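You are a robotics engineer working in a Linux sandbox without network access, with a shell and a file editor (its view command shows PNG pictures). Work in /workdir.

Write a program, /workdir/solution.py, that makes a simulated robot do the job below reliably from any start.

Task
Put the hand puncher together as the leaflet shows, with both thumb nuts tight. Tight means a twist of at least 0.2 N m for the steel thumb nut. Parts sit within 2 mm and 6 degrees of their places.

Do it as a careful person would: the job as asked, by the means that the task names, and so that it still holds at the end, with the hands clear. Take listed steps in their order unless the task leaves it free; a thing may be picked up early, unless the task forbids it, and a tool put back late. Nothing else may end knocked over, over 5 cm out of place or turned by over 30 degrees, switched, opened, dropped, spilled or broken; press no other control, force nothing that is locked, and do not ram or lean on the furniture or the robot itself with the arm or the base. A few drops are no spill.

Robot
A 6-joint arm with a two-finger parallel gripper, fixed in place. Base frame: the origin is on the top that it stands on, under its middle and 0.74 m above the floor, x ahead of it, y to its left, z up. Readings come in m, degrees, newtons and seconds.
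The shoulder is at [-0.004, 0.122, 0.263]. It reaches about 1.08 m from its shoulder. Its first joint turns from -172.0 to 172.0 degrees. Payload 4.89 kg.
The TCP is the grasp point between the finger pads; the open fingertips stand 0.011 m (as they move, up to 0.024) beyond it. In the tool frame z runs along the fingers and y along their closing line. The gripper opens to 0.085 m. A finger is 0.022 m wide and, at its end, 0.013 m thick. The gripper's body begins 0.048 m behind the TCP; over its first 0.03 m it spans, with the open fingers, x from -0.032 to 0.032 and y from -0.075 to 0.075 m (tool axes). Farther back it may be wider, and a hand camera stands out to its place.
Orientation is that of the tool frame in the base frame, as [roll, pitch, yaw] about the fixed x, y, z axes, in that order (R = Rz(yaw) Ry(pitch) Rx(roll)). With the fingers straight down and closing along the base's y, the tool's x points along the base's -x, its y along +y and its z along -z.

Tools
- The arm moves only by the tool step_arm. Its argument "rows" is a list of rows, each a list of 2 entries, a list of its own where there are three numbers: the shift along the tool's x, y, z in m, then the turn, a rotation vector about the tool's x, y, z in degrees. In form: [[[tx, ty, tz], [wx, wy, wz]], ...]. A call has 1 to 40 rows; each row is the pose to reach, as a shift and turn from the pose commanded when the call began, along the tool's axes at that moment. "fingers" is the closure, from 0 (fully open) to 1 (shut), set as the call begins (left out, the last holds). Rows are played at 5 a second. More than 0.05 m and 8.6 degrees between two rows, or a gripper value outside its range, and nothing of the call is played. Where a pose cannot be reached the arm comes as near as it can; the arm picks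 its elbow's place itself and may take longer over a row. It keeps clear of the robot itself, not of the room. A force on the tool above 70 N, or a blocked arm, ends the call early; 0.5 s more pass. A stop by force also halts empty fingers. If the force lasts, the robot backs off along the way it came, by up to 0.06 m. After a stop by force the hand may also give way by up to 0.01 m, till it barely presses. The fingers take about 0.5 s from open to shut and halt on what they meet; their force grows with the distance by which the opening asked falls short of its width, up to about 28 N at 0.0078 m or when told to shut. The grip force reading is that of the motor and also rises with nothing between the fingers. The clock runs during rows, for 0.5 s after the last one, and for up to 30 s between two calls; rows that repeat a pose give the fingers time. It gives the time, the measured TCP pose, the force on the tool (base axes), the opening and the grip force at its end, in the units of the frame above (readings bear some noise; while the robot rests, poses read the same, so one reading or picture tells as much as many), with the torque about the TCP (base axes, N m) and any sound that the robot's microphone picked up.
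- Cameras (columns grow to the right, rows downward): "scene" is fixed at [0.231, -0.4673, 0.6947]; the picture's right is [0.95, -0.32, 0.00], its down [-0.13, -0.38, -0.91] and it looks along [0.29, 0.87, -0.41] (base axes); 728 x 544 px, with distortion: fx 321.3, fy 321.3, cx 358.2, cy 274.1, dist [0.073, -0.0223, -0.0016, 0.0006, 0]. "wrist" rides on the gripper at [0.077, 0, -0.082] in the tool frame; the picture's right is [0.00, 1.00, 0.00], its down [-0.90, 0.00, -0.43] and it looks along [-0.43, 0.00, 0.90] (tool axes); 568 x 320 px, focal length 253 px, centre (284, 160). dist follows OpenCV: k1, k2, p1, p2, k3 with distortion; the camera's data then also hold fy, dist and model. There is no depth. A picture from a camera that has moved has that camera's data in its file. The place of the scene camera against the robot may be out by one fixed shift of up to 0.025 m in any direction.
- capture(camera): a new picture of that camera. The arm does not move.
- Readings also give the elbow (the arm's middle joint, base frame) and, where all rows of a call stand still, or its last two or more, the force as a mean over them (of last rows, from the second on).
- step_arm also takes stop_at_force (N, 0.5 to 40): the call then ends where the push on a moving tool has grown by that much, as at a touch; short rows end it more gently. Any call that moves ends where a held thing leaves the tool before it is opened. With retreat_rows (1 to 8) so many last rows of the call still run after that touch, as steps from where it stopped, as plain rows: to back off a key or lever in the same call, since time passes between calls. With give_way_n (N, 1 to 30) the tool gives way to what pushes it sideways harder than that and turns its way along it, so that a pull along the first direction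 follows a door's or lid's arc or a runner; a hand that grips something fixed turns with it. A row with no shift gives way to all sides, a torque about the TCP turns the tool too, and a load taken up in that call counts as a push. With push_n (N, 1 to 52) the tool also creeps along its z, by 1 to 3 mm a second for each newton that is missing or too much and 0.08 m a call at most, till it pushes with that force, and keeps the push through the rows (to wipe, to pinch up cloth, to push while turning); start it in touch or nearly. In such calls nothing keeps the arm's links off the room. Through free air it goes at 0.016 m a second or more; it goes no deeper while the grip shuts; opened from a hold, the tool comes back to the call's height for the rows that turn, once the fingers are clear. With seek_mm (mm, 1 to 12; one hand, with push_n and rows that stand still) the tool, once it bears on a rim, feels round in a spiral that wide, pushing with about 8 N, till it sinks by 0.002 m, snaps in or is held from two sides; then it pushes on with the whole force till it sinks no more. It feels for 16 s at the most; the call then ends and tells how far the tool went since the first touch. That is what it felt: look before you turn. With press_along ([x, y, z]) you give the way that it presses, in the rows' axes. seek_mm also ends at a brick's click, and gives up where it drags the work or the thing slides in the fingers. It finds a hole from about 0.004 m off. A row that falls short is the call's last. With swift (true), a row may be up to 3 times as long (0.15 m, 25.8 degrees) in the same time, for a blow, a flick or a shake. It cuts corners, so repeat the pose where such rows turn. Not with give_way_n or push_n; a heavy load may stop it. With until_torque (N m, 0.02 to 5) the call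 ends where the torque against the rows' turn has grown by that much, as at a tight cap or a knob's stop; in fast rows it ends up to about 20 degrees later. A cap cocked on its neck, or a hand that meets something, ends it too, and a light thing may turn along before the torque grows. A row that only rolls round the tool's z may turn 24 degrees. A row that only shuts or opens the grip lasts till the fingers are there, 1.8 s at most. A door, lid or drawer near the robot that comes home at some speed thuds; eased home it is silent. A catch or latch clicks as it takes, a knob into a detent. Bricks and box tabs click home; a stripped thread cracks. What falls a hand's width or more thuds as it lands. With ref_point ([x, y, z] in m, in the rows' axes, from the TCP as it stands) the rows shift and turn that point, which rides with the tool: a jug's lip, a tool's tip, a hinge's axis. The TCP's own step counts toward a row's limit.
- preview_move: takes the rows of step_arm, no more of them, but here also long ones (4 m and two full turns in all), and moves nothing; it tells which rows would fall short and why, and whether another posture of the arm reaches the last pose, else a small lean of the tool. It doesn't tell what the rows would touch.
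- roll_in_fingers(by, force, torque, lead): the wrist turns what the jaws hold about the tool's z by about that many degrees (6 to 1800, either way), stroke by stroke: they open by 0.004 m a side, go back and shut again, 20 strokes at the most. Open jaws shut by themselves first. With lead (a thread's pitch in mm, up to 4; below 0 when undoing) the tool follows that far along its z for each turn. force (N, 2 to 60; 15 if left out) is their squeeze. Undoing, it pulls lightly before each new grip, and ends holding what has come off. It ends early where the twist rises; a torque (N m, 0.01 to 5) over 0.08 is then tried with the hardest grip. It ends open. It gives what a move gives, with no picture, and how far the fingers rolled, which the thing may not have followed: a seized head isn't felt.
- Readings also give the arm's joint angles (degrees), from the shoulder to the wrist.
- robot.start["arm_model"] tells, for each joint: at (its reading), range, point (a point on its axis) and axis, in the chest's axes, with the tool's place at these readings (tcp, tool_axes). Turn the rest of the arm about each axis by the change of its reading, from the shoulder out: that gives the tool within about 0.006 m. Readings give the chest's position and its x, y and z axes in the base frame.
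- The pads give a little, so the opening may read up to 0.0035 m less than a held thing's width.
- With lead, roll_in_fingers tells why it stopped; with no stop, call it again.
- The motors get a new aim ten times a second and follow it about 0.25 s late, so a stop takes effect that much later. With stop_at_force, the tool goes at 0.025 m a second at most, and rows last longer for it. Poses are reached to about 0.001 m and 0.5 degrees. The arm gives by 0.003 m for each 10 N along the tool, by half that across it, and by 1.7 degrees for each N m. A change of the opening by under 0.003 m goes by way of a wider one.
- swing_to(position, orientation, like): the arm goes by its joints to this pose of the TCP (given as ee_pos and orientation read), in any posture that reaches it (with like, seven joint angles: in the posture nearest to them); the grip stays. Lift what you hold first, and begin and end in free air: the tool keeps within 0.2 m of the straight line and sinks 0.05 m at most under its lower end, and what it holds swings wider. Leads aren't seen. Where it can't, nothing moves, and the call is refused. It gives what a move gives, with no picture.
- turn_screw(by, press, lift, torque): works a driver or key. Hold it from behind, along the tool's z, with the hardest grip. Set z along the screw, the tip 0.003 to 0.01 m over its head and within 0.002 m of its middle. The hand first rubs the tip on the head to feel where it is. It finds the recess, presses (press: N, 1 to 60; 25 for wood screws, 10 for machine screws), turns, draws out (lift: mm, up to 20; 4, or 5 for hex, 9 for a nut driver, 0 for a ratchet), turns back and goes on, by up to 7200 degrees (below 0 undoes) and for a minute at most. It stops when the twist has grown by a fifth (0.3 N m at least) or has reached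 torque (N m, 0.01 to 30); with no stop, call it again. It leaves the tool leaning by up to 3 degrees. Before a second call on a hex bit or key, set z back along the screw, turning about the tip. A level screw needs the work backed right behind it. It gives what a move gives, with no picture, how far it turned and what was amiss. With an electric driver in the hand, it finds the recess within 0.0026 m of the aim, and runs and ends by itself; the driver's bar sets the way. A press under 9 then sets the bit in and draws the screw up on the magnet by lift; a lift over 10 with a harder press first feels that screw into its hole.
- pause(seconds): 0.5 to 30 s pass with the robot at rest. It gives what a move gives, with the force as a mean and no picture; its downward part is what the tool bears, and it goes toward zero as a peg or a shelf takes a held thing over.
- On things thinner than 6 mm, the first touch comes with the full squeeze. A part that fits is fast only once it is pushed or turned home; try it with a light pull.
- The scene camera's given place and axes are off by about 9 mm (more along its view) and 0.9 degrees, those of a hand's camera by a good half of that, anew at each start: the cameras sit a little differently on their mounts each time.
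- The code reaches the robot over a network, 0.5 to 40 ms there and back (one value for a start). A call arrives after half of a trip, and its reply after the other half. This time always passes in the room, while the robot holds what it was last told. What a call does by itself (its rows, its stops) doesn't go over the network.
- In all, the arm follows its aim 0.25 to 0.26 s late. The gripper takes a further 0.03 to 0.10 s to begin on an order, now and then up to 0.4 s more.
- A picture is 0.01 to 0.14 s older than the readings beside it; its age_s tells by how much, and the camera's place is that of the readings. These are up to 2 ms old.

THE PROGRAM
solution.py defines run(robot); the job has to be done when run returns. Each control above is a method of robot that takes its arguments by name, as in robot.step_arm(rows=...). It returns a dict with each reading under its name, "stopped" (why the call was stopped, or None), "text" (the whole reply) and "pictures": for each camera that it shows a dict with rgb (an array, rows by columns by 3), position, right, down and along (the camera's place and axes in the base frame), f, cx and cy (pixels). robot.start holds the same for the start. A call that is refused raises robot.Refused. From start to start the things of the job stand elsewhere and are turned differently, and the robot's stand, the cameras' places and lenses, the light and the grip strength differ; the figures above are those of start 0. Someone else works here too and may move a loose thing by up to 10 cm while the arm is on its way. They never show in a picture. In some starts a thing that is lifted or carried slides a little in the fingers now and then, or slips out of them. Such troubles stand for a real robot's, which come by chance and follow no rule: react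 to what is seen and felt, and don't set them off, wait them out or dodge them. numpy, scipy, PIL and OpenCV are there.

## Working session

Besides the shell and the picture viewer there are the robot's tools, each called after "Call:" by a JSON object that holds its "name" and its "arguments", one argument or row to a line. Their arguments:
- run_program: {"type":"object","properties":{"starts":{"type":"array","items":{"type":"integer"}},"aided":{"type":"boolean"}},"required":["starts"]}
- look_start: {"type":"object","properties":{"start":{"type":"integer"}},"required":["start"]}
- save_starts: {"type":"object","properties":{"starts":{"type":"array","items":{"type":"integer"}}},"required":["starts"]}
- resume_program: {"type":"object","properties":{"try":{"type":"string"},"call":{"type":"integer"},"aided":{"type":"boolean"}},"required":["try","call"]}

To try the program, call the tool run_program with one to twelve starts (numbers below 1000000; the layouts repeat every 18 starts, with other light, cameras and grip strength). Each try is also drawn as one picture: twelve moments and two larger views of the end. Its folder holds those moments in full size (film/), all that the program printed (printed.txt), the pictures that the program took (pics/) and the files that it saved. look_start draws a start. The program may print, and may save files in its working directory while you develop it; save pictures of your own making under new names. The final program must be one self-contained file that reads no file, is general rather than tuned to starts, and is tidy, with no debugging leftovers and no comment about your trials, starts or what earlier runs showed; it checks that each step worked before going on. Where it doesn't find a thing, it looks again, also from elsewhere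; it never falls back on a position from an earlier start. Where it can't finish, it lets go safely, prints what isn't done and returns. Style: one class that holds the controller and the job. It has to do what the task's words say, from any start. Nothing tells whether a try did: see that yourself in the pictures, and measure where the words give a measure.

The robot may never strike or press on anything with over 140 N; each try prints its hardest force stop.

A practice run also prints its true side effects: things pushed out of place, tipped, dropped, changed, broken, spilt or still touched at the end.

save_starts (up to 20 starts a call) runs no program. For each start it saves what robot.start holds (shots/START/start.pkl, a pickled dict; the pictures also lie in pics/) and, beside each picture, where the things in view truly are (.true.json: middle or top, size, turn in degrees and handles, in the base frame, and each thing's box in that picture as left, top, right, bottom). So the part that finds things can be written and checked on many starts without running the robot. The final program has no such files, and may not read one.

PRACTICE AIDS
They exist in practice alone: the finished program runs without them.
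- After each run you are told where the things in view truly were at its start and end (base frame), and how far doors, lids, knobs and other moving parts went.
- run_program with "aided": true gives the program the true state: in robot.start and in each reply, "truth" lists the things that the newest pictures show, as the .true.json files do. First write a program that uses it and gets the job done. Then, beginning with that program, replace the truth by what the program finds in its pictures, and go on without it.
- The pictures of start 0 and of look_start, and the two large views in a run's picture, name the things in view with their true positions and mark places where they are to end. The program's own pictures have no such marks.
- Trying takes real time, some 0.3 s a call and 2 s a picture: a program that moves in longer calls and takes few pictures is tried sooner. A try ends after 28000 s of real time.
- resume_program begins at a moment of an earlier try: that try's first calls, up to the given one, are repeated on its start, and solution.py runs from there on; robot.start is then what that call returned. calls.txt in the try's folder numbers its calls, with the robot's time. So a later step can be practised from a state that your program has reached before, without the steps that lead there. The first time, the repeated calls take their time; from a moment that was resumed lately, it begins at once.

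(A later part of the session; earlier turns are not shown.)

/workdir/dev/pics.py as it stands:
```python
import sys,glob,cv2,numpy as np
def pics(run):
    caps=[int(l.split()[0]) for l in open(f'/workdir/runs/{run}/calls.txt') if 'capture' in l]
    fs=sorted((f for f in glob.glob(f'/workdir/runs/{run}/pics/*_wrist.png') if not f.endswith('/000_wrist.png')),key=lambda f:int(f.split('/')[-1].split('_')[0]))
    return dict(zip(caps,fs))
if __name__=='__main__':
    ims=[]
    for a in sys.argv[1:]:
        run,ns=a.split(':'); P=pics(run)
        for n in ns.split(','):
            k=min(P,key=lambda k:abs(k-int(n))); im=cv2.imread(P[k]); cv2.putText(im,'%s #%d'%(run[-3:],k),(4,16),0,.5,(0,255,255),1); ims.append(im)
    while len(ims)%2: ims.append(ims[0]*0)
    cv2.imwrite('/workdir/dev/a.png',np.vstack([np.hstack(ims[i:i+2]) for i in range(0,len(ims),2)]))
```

View /workdir/dev/b.png

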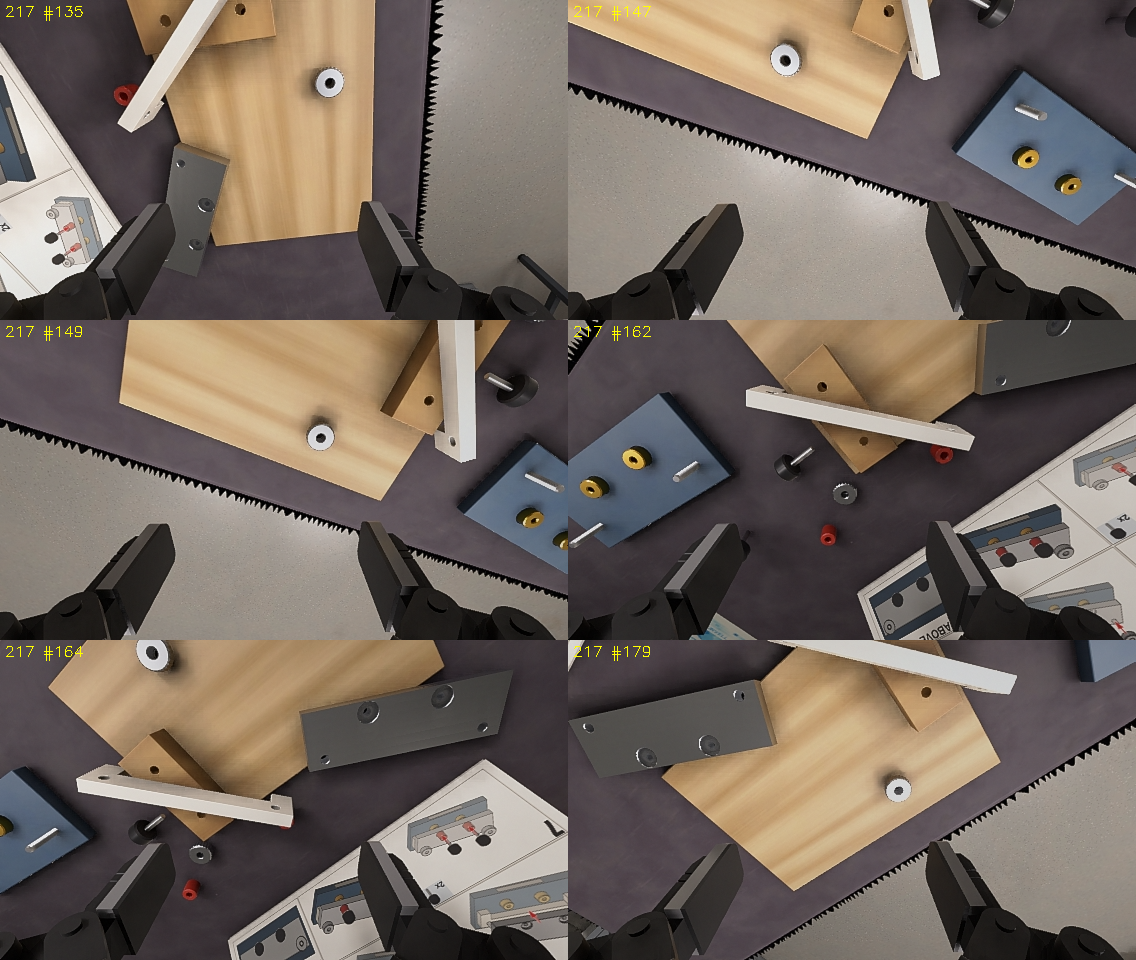

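```bash
cd /workdir; python3 dev/pics.py 053_start216:677,683,685,700,784,786,795,889; sed -n 684,696p runs/053_start216/calls.txt
```

```text
684 1651.1 s step_arm
685 1651.1 s capture
686 1658.9 s step_arm
687 1659.8 s step_arm
688 1659.8 s capture
689 1661.5 s step_arm
690 1666.7 s step_arm
691 1667.9 s step_arm
692 1669.0 s step_arm
693 1671.1 s step_arm
694 1672.4 s step_arm
695 1676.9 s step_arm
696 1676.9 s capture
```

View /workdir/dev/a.png

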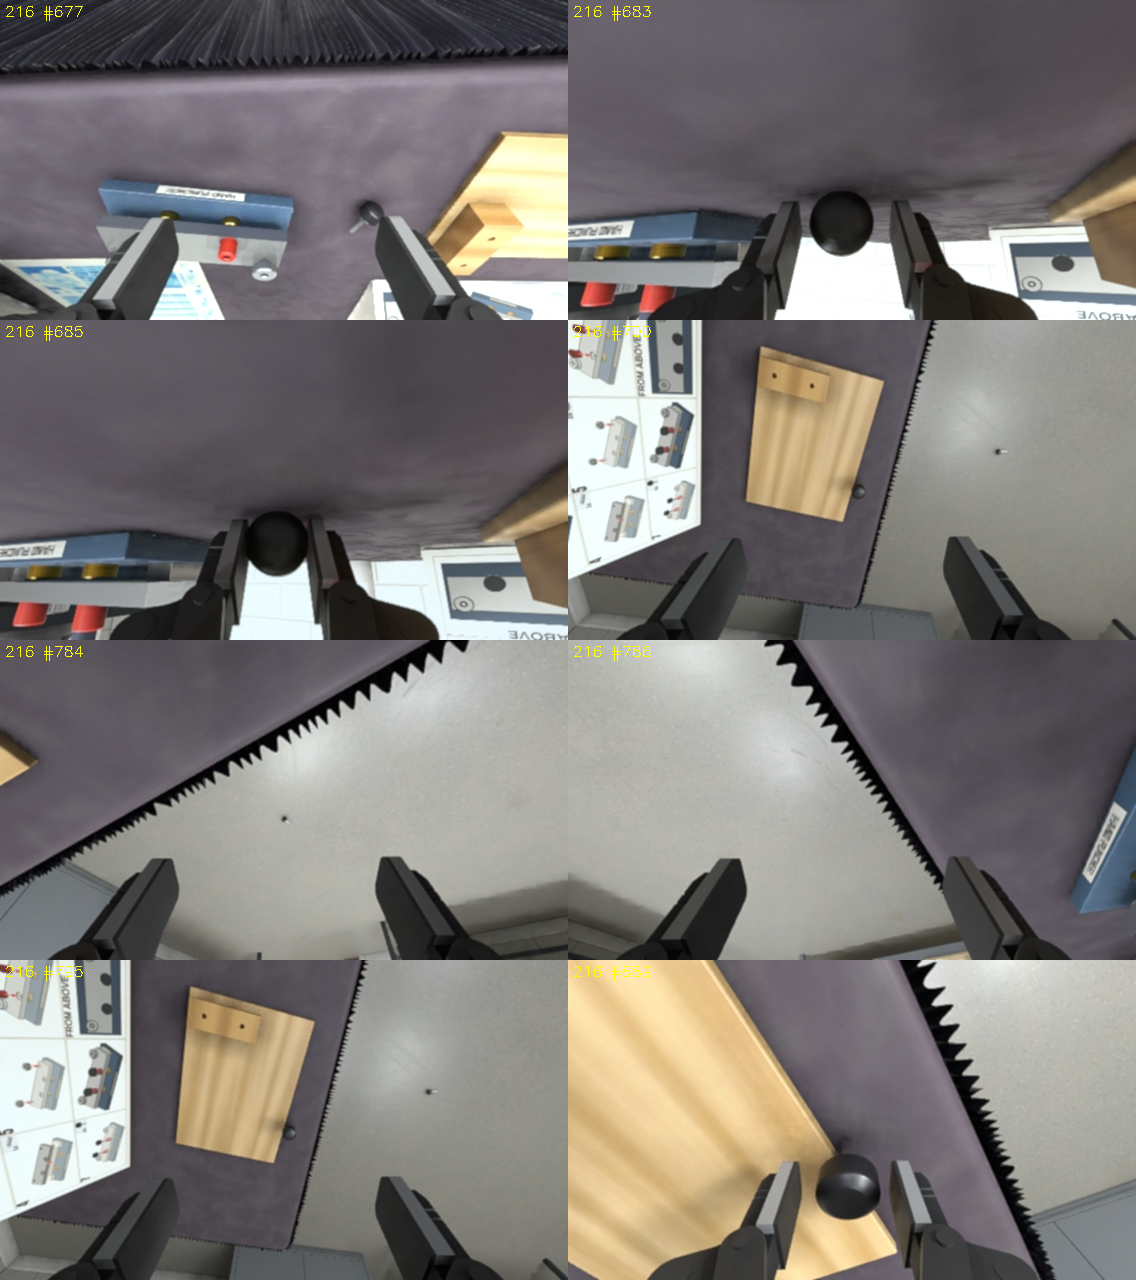

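```bash
cd /workdir; ls; wc -l solution.py src/*.py; cmp solution.py dev/sol_052.py && echo same
```

```text
__pycache__
dev
pics
runs
shots
solution.py
src
start0
  1911 solution.py
   255 src/10_geometry.py
   137 src/20_arm.py
   154 src/30_vision.py
   354 src/35_finding.py
   383 src/40_planning.py
   628 src/50_job.py
  3822 total
same
```

```bash
cd /workdir; cat src/50_job.py | head -340
```

```text
# ---------------------------------------------------------------- the robot and its job

HIGH = 0.4
THREAD_PITCH = 1.25 * MM
TIGHT_TORQUES = (0.3, 0.26, 0.23, 0.21)  # N m; the lower ones serve where the pads slip before the first is reached
LONGEST_SLIDE = 0.009
MOST_STALLS = 7
SWEEPS = ((0, 0), (0.08, 120), (-0.08, -120), (0, 60))  # each with its shift to the side and the camera's turn
ANYWHERE = grid(np.arange(0.0, 1.25, 0.01), np.arange(-1.1, 0.9, 0.01), [0.0])


class Setback(Exception):
    """A step did not work as planned."""


class Assembler:
    """Controls the robot, keeps track of where things are, and does the job."""

    def __init__(self, robot):
        self.robot = robot
        self.read(robot.start)
        self.mount_error = np.zeros(6)
        self.calibrated = False
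        self.cloth = self.table = self.board = self.base = self.held = None
        self.scenery, self.loose, self.failed_grasps = [], [], []
        self.slots = empty_slots()

    # ---- moving

    def read(self, reply):
        self.p = np.array(reply["ee_pos"])
        self.R = Rotation.from_euler("xyz", reply["orientation"], degrees=True).as_matrix()
        self.pose = self.p, self.R
        self.opening = reply["opening"]
        return reply["stopped"]

    def call(self, control, **arguments):
        """Runs one of the robot's controls; returns why it stopped early, if it did."""
        try:
            stopped = self.read(getattr(self.robot, control)(**arguments))
        except self.robot.Refused as refusal:
            raise Setback(f"{control} was refused: {refusal}") from refusal
        if self.held and self.opening < self.held.width / 2:
            kind, self.held = self.held.kind, None
            raise Setback(f"the {kind} is no longer in the fingers")
        return stopped

    def play(self, poses, **options):
        """Sends the tool through the poses; returns why it stopped early, if it did."""
        while poses:
            if norm(poses[0][0] - self.p) > 0.035 or norm(turn_vector(self.R.T @ poses[0][1])) > 6:
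                poses = between(self.pose, poses[0]) + poses[1:]
            turned = [norm(turn_vector(self.R.T @ R)) > 150 for _, R in poses[:39]] + [True]
            count = turned.index(True) + 1
            rows = [[((p - self.p) @ self.R).tolist(), turn_vector(self.R.T @ R).tolist()] for p, R in poses[:count]]
            stopped = self.call("step_arm", rows=rows, **options)
            if stopped:
                return stopped
            poses = poses[count:]

    def move(self, poses):
        """Goes through free air along the poses."""
        stopped = self.play(poses)
        if stopped or norm(poses[-1][0] - self.p) > 0.015:
            raise Setback(stopped or "the arm fell short of its aim")

    def go_straight(self, pose, step):
        self.move(between(self.pose, pose, step) + [pose])

    def travel(self, pose):
        """Goes to a pose by a way that is clear of all known things."""
        poses = route(self.pose, pose, self.opening, self.things(), self.held, self.table)
        if not poses:
            raise Setback("there is no clear way for the arm")
        self.move(poses)

    def settle(self, pose):
        """Removes the error that a long move leaves."""
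        for _ in range(2):
            if norm(pose[0] - self.p) > 0.4 * MM or norm(turn_vector(self.R.T @ pose[1])) > 0.3:
                self.go_straight(pose, 0.003)

    def feel(self, target, force, step):
        """Shifts the tool toward a point until it meets something; returns how far it is from the point."""
        shares = spread(0, 1, step / max(norm(target - self.p), step))[1:]
        self.play([shifted(self.pose, t * (target - self.p)) for t in shares], stop_at_force=force)
        return norm(target - self.p)

    def set_fingers(self, opening):
        self.play([self.pose] * 2, fingers=float(np.clip(1 - opening / FULL_OPENING, 0, 1)))

    def release(self):
        """Opens a little and leaves upward."""
        width, self.held = self.opening, None
        self.set_fingers(width + RELEASE_GAP + 1.5 * MM)
        self.rise(0.045)

    def rise(self, height):
        self.go_straight(lifted(self.pose, self.p[2] + height), 0.015)

    # ---- looking

    def fitted(self):
        return [slot for slot in self.slots if slot.filled]

    def to_fit(self):
        return [slot for slot in self.slots if not slot.filled]

    def in_place(self, slot):
        return carried(slot, self.base.p, self.base.R)

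    def assembly(self):
        return members(self.base, self.fitted()) if self.base else []

    def things(self):
        return self.scenery + self.loose + self.assembly()

    def look(self):
        view = prepare(self.robot.capture(camera="wrist")["pictures"]["wrist"], self.opening, *self.pose)
        mount(view, self.mount_error, 4 if self.calibrated else 12)
        if self.cloth is None:
            self.cloth = cloth_tone([view])
        classify(view, self.cloth)
        return view

    def look_down(self, way, radius):
        self.travel((radius * along(way) + HIGH * UP, tool_axes(way)))
        return self.look()

    def look_at(self, target, reach, earlier=(), facing=None):
        """A view of the target, or none if the arm cannot get there."""
        place = plan_view(target, reach, self.pose, self.things(), earlier, facing)
        if not place:
            return []
        self.travel(place.pose)
        return [self.look()]

    def look_round(self, target, reach, count):
        """Views of the target from different sides."""
        if self.opening < FULL_OPENING - 0.005:
            self.set_fingers(FULL_OPENING)
        views = []
        for _ in range(count):
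            views += self.look_at(target, reach, views)
        if not views:
            raise Setback("there is no place to look from")
        return views

    # ---- finding things

    def take_stock(self, sweeps):
        """Finds out anew where everything is and which parts are in place."""
        self.set_fingers(FULL_OPENING)
        views = self.overview()
        if self.calibrated:
            self.review_all()
        else:
            self.calibrate_camera(views)
        self.survey(views, sweeps)

    def overview(self):
        """Finds the base, the board and the leaflet from high up."""
        if not self.scenery:
            self.rise(HIGH - self.p[2])
            self.go_straight((0.5 * along(heading(self.p) / 2) + HIGH * UP, self.R), 0.04)
        views = []
        for way in (heading(self.base.p) if self.base else -15, 20, -55, 60):
            views.append(self.look_down(way, 0.42))
            if self.find_base(views):
                break
        else:
            raise Setback("the base is nowhere to be seen")
        views += [self.look_down(heading(self.base.p), radius) for radius in (0.6, 0.82)]
        self.cloth = cloth_tone(views[-3:-1])
        for view in views:
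            classify(view, self.cloth)
        self.find_scenery(views)
        return views

    def find_base(self, views):
        """Seeks the base in the views; tells whether it is there."""
        found = find_large("base", views, None, [], ANYWHERE)
        guesses = [centred("base", found.R @ turn(UP, yaw), centre(found)) for yaw in (0, 180)] if found else []
        bases = [fit(guess, views, [], RESTING, riders=self.fitted()) for guess in guesses + self.assembly()[:1]]
        scores = [support(members(base, self.fitted()), views, []) for base in bases]
        if bases and max(scores) > CONVINCING or found and found.score > 0.3:
            self.base = bases[np.argmax(scores)]
            return True

    def find_scenery(self, views):
        """The board and the leaflet that faces it; whatever stands beside the leaflet is kept clear of as a whole."""
        self.table, found = map_table(views), []
        places = ANYWHERE[within(self.table.hull, ANYWHERE)]
        for kind in ("board", "leaflet"):
            thing = find_large(kind, views, None, found + self.assembly(), places, *found, last_seen=self.scenery)
            if not thing or thing.score < 0.3:
                raise Setback(f"the {kind} is nowhere to be seen")
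            found.append(thing)
        self.board, leaflet = found
        self.scenery = [self.board, leaflet, body("clutter", leaflet.R, leaflet.p)]

    def calibrate_camera(self, far_views):
        """Finds how the camera sits on its mount, from views all round the bare base."""
        views = []
        for way, reach in ((-135, 0.16), (-45, 0.2), (45, 0.16), (135, 0.2)):
            views += self.look_at(self.base.p + 0.018 * UP, reach, facing=heading(self.base.p) + way)
        blue = [Record(**{**vars(view), "tensor": edge_tensor(cv2.GaussianBlur(view.colour["blue"], (0, 0), 1.5))})
                for view in views]
        rough, error = calibrate(self.base, blue, self.mount_error, (24, 18, 12, 8, 6))
        results = []
        for yaw in (0, 180):
            guess = centred("base", rough.R @ turn(UP, yaw), centre(rough))
            base, fine = calibrate(guess, views, error, (6, 4, 3, 2, 1.5))
            results.append((support([base], views, []), base, fine))
        score, base, error = max(results, key=lambda result: result[0])
        if len(views) < 3 or score < 0.65:
            raise Setback("the views of the base do not agree")
        self.base, self.mount_error = calibrate(base, views + far_views, error, (3, 2, 1.5, 1.2, 1, 1, 1))
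        self.calibrated = True
        for view in far_views:
            mount(view, self.mount_error)

    def survey(self, far_views, sweeps):
        """Finds the loose parts by so many sweeps along the table, and by more while some are missing or in doubt."""
        wanted = Counter(slot.kind for slot in self.to_fit())
        way = unit((self.board.p - self.base.p) * FLAT)
        length = norm(self.board.p - self.base.p)
        views = []
        for count, (side, spin) in enumerate(SWEEPS, 1):
            for step in spread(-0.1, length + 0.2, 0.13):
                target = self.base.p + step * way + side * np.cross(UP, way)
                views += self.look_at(target, 0.28, facing=heading(way) + spin)
            if count < min(sweeps, len(SWEEPS)):
                continue
            self.find_scenery(far_views + views)
            known = self.scenery + self.assembly()
            large = []
            for kind in ("strip", "bar"):
                part = wanted[kind] and find_large(kind, views + far_views[-1:], self.table, known + large, ANYWHERE)
                if part and part.score > CONVINCING:
                    large.append(part)
            small = {kind: count for kind, count in wanted.items() if SHAPES[kind].round}
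            self.loose = large + find_small(small, views, self.table, known + large)
            self.table = map_table(far_views + views, self.loose)
            if sum(part.score > CERTAIN for part in self.loose) == len(self.to_fit()):
                return

    def inspect(self, part):
        """Looks closely at a loose part; notes how it truly lies and keeps the views of it."""
        views = self.look_round(thickest(part), 0.15, 2) if part.shape.round else self.look_round(centre(part), 0.2, 3)
        others = without(self.things(), part)
        if part.shape.round:
            found = find_round(part.kind, clues(part.kind, views, self.table, others), others, thickest(part), 0.024)
        else:
            found = find_large(part.kind, views, self.table, others, ANYWHERE[norm(ANYWHERE - part.p * FLAT) < 0.03])
        if not found or found.score < CONVINCING:
            raise Setback(f"the {part.kind} is not where it was")
        if part.kind == "nut" and wrong_way_up(found, views):
            found = flipped(found)
        part.R, part.p, part.score, part.views = found.R, found.p, found.score, views

    def strays(self, part, views, limit):
        """The loose parts besides the given one whose presence in the views is under the limit."""
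        return [other for other in without(self.loose, part)
                if presence(other, views, without(self.things(), other)) < limit]

    def size_up(self, part):
        """Inspects a part that is to be carried, and whatever seems to have been moved along its way to the base."""
        self.inspect(part)
        for other in self.strays(part, part.views + self.look_at((part.p + self.base.p) / 2, 0.33), 0.36):
            self.inspect(other)

    def locate_base(self, views, riders, in_front):
        """Follows the small shifts of the base, which slides when a part is pushed home."""
        others = self.scenery + self.loose + [in_front]
        base = fit(self.base, views, others, stiffness([1, 1, 0.03], [0.03, 0.03, 1]), riders=riders)
        if support(members(base, riders), views, others, unseen=1) < CONVINCING:
            raise Setback("the base is not where it was")
        self.base = base

    def seated(self, slot, views):
        """The part as it sits in its place, or None; a nut may sit anywhere on its stud."""
        planned = self.in_place(slot)
        others = self.scenery + members(self.base, without(self.fitted(), slot))
        play = 0.008 if slot.kind == "nut" else 0
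        guesses = [body(slot.kind, planned.R, planned.p + rise * UP) for rise in np.linspace(0, play, 5 if play else 1)]
        part = max((fit(guess, views, others, stiffness(2, 2), (3, 2, 1.5, 1, 1)) for guess in guesses),
                   key=lambda part: support([part], views, others))
        part.rise = part.p[2] - planned.p[2]
        colour_share = colour_shares(part, clues(slot.kind, views, None, []))[0]
        shown = support([part], views, others) > 0.55 and colour_share > 0.2
        aside = norm((thickest(part) - thickest(planned) if part.shape.round else part.p - planned.p) * FLAT)
        if shown and aside < 2 * MM and -2 * MM < part.rise < play + 2 * MM and tilt(part) < 6:
            return part

    def review(self, slot):
        """Checks from two sides whether a place holds its part, and returns the part if so; takes a stuck die out."""
        believed, slot.filled = slot.filled, True
        try:
            views = self.look_round(centre(self.in_place(slot)), 0.17, 2)
        finally:
            slot.filled = believed
        riders = without(self.fitted(), slot)
        self.locate_base(views, riders, self.in_place(slot))
        stuck = slot.kind == "die" and slanted(self.in_place(slot), views, members(self.base, riders))
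        if stuck:
            slot.filled, stuck.views = False, views
            self.lay_out(stuck)
            return None
        part = self.seated(slot, views)
        slot.filled, slot.tight = bool(part), bool(part) and slot.tight
        return part

    def review_all(self):
        """Checks the places of the parts that show, and those that are to be filled next."""
        next_kinds = [slot.kind for slot in self.to_fit()[:1]]
        for slot in self.slots[::-1]:
            if (slot.filled or slot.kind in next_kinds) and not any(covers(upper, slot) for upper in self.fitted()):
                self.review(slot)

    # ---- handling parts

    def way_down(self, slopes, things):
        """A planner that puts a held part on bare cloth between the base and the board."""
        spots = free_spots(self.table, self.base.p + 0.2 * unit(self.board.p - self.base.p), things)
        return partial(plan_set_down, slopes=slopes, spots=spots, table=self.table, things=things)

    def choose_grasp(self, part, slot):
        """A grasp that serves to fit the part; failing that, one to put it down more handily."""
        others, spec = without(self.things(), part), GRIPS[part.kind]
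        if slot and (part.kind in ("strip", "bar", "pin") or tilt(part) < 1):
            goal = self.in_place(slot)
            grasp = plan_grasp(part, self.pose, spec.steepest, spec.lowest,
                               partial(plan_insertion, goal=goal, things=others), others, self.failed_grasps)
            if grasp:
                return grasp, True
        for slopes in STANCES[part.kind]:
            grasp = plan_grasp(part, self.pose, 180, -1 if slopes == LYING else 2.5 * MM,
```

```bash
cd /workdir; cat src/50_job.py | tail -n +341
```

```text
                               self.way_down(slopes, others), others, self.failed_grasps)
            if grasp:
                return grasp, False
        return None, False

    def pick(self, part, grasp):
        """Takes a part as planned; the grasp counts as failed until the part is in the fingers."""
        others = without(self.things(), part)
        self.failed_grasps.append(grasp.pose)
        self.set_fingers(grasp.opening)
        before = shifted(grasp.pose, -APPROACH * grasp.R[:, 2])
        self.travel(before)
        self.settle(before)
        if self.feel(grasp.pose[0], 6, 0.004) > 0.004:
            raise Setback(f"something is in the way to the {part.kind}")
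        view = self.look()
        ties = stiffness([2, 2, 0.1], [0.1, 0.1, 2]) if tilt(part) % 179 < 1 else stiffness(1, 2)
        seen = fit(grasp.part, [view] + part.views, others, ties, (3, 2, 1.5, 1, 1))
        if support([seen], [view], others) < 0.3:
            raise Setback(f"the {part.kind} is not between the fingers")
        if self.strays(part, [view], 0.24):
            raise Setback(f"something near the {part.kind} has been moved")
        self.set_fingers(0)
        if not min(grasp.width, grasp.spec.width) - 0.004 < self.opening < grasp.width + 0.005:
            raise Setback(f"the fingers did not close on the {part.kind}")
        self.held = gripped(seen, grasp.spec, self.pose, self.opening)
        self.loose = without(self.loose, part)
        self.failed_grasps.pop()
        self.held.first_seen = self.see_held(self.look())

    def see_held(self, view):
        """The held part in the tool frame, as a view shows it."""
        ties = stiffness([2, 0.2, 2], [0.3, 3, 0.3], self.R)
        fits = [fit(carried(self.held, self.p + rise * MM * UP, self.R), [view], [], ties) for rise in (0, -2, 2)]
        return relative(max(fits, key=lambda part: support([part], [view], [])), *self.pose)

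    def set_down(self):
        """Puts the held part on bare cloth and returns it as it should lie."""
        for slopes in STANCES[self.held.kind]:
            place = self.way_down(slopes, self.things())(self.held, self.pose)
            if place:
                break
        else:
            raise Setback(f"there is no room to put the {self.held.kind} down")
        self.travel(shifted(place.pose, (SKIM if self.held.shape.round else 0.03) * UP))
        if self.feel(place.pose[0] - 0.004 * UP, 3, 0.002) > 0.015:
            elsewhere = norm(self.table.cells - place.spot) > 0.04 + self.held.shape.size[0] / 2
            self.table.cells = self.table.cells[elsewhere]
            raise Setback(f"something lies where the {self.held.kind} was to be put down")
        part = carried(self.held, *self.pose)
        self.loose.append(part)
        self.release()
        return part

    def make_room(self, part):
        """Helps a part that cannot be grasped: rakes it in if it lies far out, else moves a close neighbour."""
        def gap(other):
            return distance(skin(other), part).min()

        neighbours = sorted((other for other in without(self.loose, part) if gap(other) < 0.06), key=gap)
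        if not (self.rake_in(part) or any(self.move_aside(other) for other in neighbours)):
            raise Setback(f"the {part.kind} cannot be grasped as it lies")

    def move_aside(self, part):
        self.size_up(part)
        return self.lay_out(part)

    def lay_out(self, part):
        """Puts a part on a roomy spot of the cloth; tells whether it could be grasped."""
        grasp, _ = self.choose_grasp(part, None)
        if grasp:
            self.pick(part, grasp)
            self.set_down()
        return bool(grasp)

    def gather(self):
        """Fetches the small parts from the edge of the arm's reach, while the strip is still free to rake with."""
        for part in [part for part in self.loose if part.shape.round and norm(centre(part)) > FAR]:
            for _ in range(3):
                if self.move_aside(part) or not self.rake_in(part):
                    break

    def rake_in(self, part):
        """Draws a small part nearer that lies far out, with the strip as a hook; tells whether that could be tried."""
        strips = [other for other in self.loose if other.kind == "strip"]
        if not (strips and part.shape.round and norm(centre(part)) > FAR):
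            return False
        strip = strips[0]
        others = without(self.things(), strip, part)
        strokes = rake_strokes(part, others)
        if not strokes:
            return False
        self.size_up(strip)
        way_to_rake = partial(plan_rake, part=part, strokes=strokes, things=others)
        grasp = plan_grasp(strip, self.pose, 180, 2.5 * MM, way_to_rake, others + [part], self.failed_grasps)
        if not grasp:
            return False
        self.pick(strip, grasp)
        plan = way_to_rake(self.held, self.pose)
        if plan:
            self.travel(shifted(plan.pose, 0.04 * UP))
            if self.feel(plan.pose[0], 3, 0.002) < 0.01:
                self.feel(self.p + plan.shift, 8, 0.003)
                part.p = part.p + (self.p - plan.pose[0]) * FLAT
        self.set_down()
        return True

    def insert(self, slot):
        """Carries the held part to its place and lowers it in; tells whether it went all the way."""
        for _ in range(2):
            plan = plan_insertion(self.held, self.pose, self.in_place(slot), self.things())
            if not plan:
                return False
            self.travel(shifted(plan.pose, (slot.depth + 0.016) * UP))
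            if self.feel(plan.pose[0] + (slot.depth + LONGEST_SLIDE) * UP, 5, 0.004) > 0.006:
                raise Setback(f"something is in the way of the {slot.kind}")
            view = self.look()
            seen = self.see_held(view)
            if min(norm(turn_vector(seen.R.T @ before.R)) for before in (self.held, self.held.first_seen)) > 6:
                return False
            self.locate_base([view], self.fitted(), carried(self.held, *self.pose))
            goal = self.in_place(slot)
            if self.held.shape.round:
                goal.R = plan.pose[1] @ self.held.R
            end = holding(self.held, goal)
            if self.lower_into(slot, end):
                return True
            self.feel(np.r_[self.p[:2], end[0][2] + slot.depth + 0.016], 15, 0.003)
        return False

    def lower_into(self, slot, end):
        """Feels down to the end pose, and round for the opening where the part comes to bear too early.

        A part that has sunk in the fingers is home early; that is believed where it has gone most of a long way.
        """
        self.settle(shifted(end, (slot.depth + LONGEST_SLIDE) * UP))
        before = np.inf
        for attempt in range(4):
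            self.feel(np.r_[(self.p if attempt else end[0])[:2], end[0][2] - 0.003], 4, MM)
            short = self.p[2] - end[0][2]
            if slot.kind == "nut":
                home = (attempt or short < slot.depth - 1.2 * MM) and self.start_thread()
            else:
                stays = before - short < 1.5 * MM and short < LONGEST_SLIDE
                home = short < 1.3 * MM or stays and slot.depth > 2 * LONGEST_SLIDE
            if home:
                return True
            if attempt < 3:
                before = short
                self.play([self.pose] * 2, push_n=6, seek_mm=3, press_along=(-UP @ self.R).tolist())
        return False

    def start_thread(self):
        """Gives the held nut a first turn on its stud; tells whether it then stands a light pull."""
        def spin(degrees, **options):
            rows = [[[0, 0, 0], [0, 0, step]] for step in np.linspace(0, degrees, 14)[1:].tolist()]
            self.call("step_arm", rows=rows, ref_point=(self.held.p * FLAT).tolist(), **options)

        roll = posture(*self.pose).roll
        spin(FIRST_TURN, push_n=4)
        if self.feel(self.p + 0.005 * UP, 7, MM) > 0.0035:
            return True
        spin(roll - posture(*self.pose).roll)
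        return False

    def twist(self, degrees, torque):
        """Turns the nut between the jaws; tells whether its twist reached the torque on the way."""
        stopped = self.call("roll_in_fingers", by=degrees, force=15, torque=torque, lead=THREAD_PITCH / MM)
        if self.opening < GRIPS["nut"].width / 2:
            raise Setback("the nut is not between the jaws")
        return "torque asked for" in (stopped or "")

    def screw_down(self, slot):
        """Turns a nut till it bears, or till the fingertips are about to touch the bar; tells whether it bears."""
        self.held = None
        for _ in range(6):
            room = self.p[2] - finger_depth(GRIPS["nut"].width) - self.in_place(slot).p[2] - 0.8 * MM
            if room < 0.1 * MM:
                break
            if self.twist(min(360 * room / THREAD_PITCH, 1800), TIGHT_TORQUES[-1]):
                return True
        return False

    def install(self, slot):
        """Brings a part to its place, by way of the cloth if it cannot be fitted as it lies."""
        parts = [part for part in self.loose if part.kind == slot.kind]
        if not parts:
            raise Setback(f"no loose {slot.kind} was found")
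        part = min(parts, key=lambda part: norm(part.p - self.base.p))
        for _ in range(6):
            self.size_up(part)
            grasp, direct = self.choose_grasp(part, slot)
            if not grasp:
                self.make_room(part)
                continue
            self.pick(part, grasp)
            if direct and self.insert(slot):
                slot.filled = True
                if slot.kind == "nut":
                    self.screw_down(slot)
                    self.rise(0.045)
                else:
                    self.release()
                if not self.review(slot):
                    raise Setback(f"the {slot.kind} does not sit in its place")
                return
            part = self.set_down()
        raise Setback(f"the {slot.kind} does not go into its place")

    def tighten(self, slot):
        """Tries the twist of a nut on its stud once more, and checks that it has come down on the bar."""
        nut = self.review(slot)
        if not nut:
            raise Setback("a nut is not on its stud")
        nut = body("nut", np.eye(3), self.in_place(slot).p + max(nut.rise, 0) * UP)
        others = self.scenery + self.loose + members(self.base, without(self.fitted(), slot))
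        grasp = plan_grasp(nut, self.pose, 1, GRIPS["nut"].lowest, lambda held, start: Record(cost=0), others)
        if not grasp:
            raise Setback("a nut cannot be reached")
        self.set_fingers(grasp.opening)
        self.travel(shifted(grasp.pose, 0.025 * UP))
        if self.feel(grasp.pose[0], 6, 0.003) > 0.004:
            raise Setback("something is in the way to a nut")
        self.settle(grasp.pose)
        twisted = self.screw_down(slot) and any(self.twist(90, torque) for torque in TIGHT_TORQUES)
        self.rise(0.045)
        nut = self.review(slot)
        slot.tight = bool(twisted and nut and nut.rise < 3 * MM)
        if not slot.tight:
            raise Setback("a nut did not come tight")

    # ---- the job

    def assemble(self):
        """Fits the parts in the leaflet's order, tightens the nuts before the springs go in, and checks the whole."""
        for slot in self.slots:
            if slot.kind == "spring":
                for nut in self.slots:
                    if nut.kind == "nut" and not nut.tight:
                        self.tighten(nut)
            if not slot.filled:
                if slot.kind == "strip":
                    self.gather()
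                self.install(slot)
        self.review_all()
        if self.undone():
            raise Setback("a part has left its place")

    def let_go(self):
        """Leaves the hand empty, open and above the parts."""
        try:
            if self.held:
                self.set_down()
        except Setback as setback:
            print(f"Setback: {setback}.")
        if self.held:
            self.feel(self.p * FLAT, 3, 0.003)
        if self.held or self.p[2] < 0.12:
            self.release()

    def undone(self):
        return ([f"fit a {slot.kind}" for slot in self.to_fit()]
                + ["tighten a nut" for slot in self.slots if slot.kind == "nut" and not slot.tight])

    def run(self):
        """Does the job; after a setback it takes stock and goes on, until too many in a row bring no progress."""
        stalls, fewest = 0, len(self.undone())
        while stalls < MOST_STALLS:
            try:
                self.let_go()
                self.take_stock(sweeps=1 + stalls)
                self.assemble()
                break
            except (Setback, ValueError) as setback:  # the latter comes of pictures that show too little to work with
                print(f"Setback: {setback}.")
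                left = len(self.undone())
                stalls, fewest = 1 if left < fewest else stalls + 1, min(left, fewest)
        try:
            self.let_go()
            self.look_down(heading(self.p), 0.5)
        except (Setback, ValueError) as setback:
            print(f"The hand could not withdraw: {setback}.")
        left = self.undone()
        print(f"Not done: {', '.join(left)}." if left else "The hand puncher is assembled and both nuts are tight.")


def run(robot):
    Assembler(robot).run()
```

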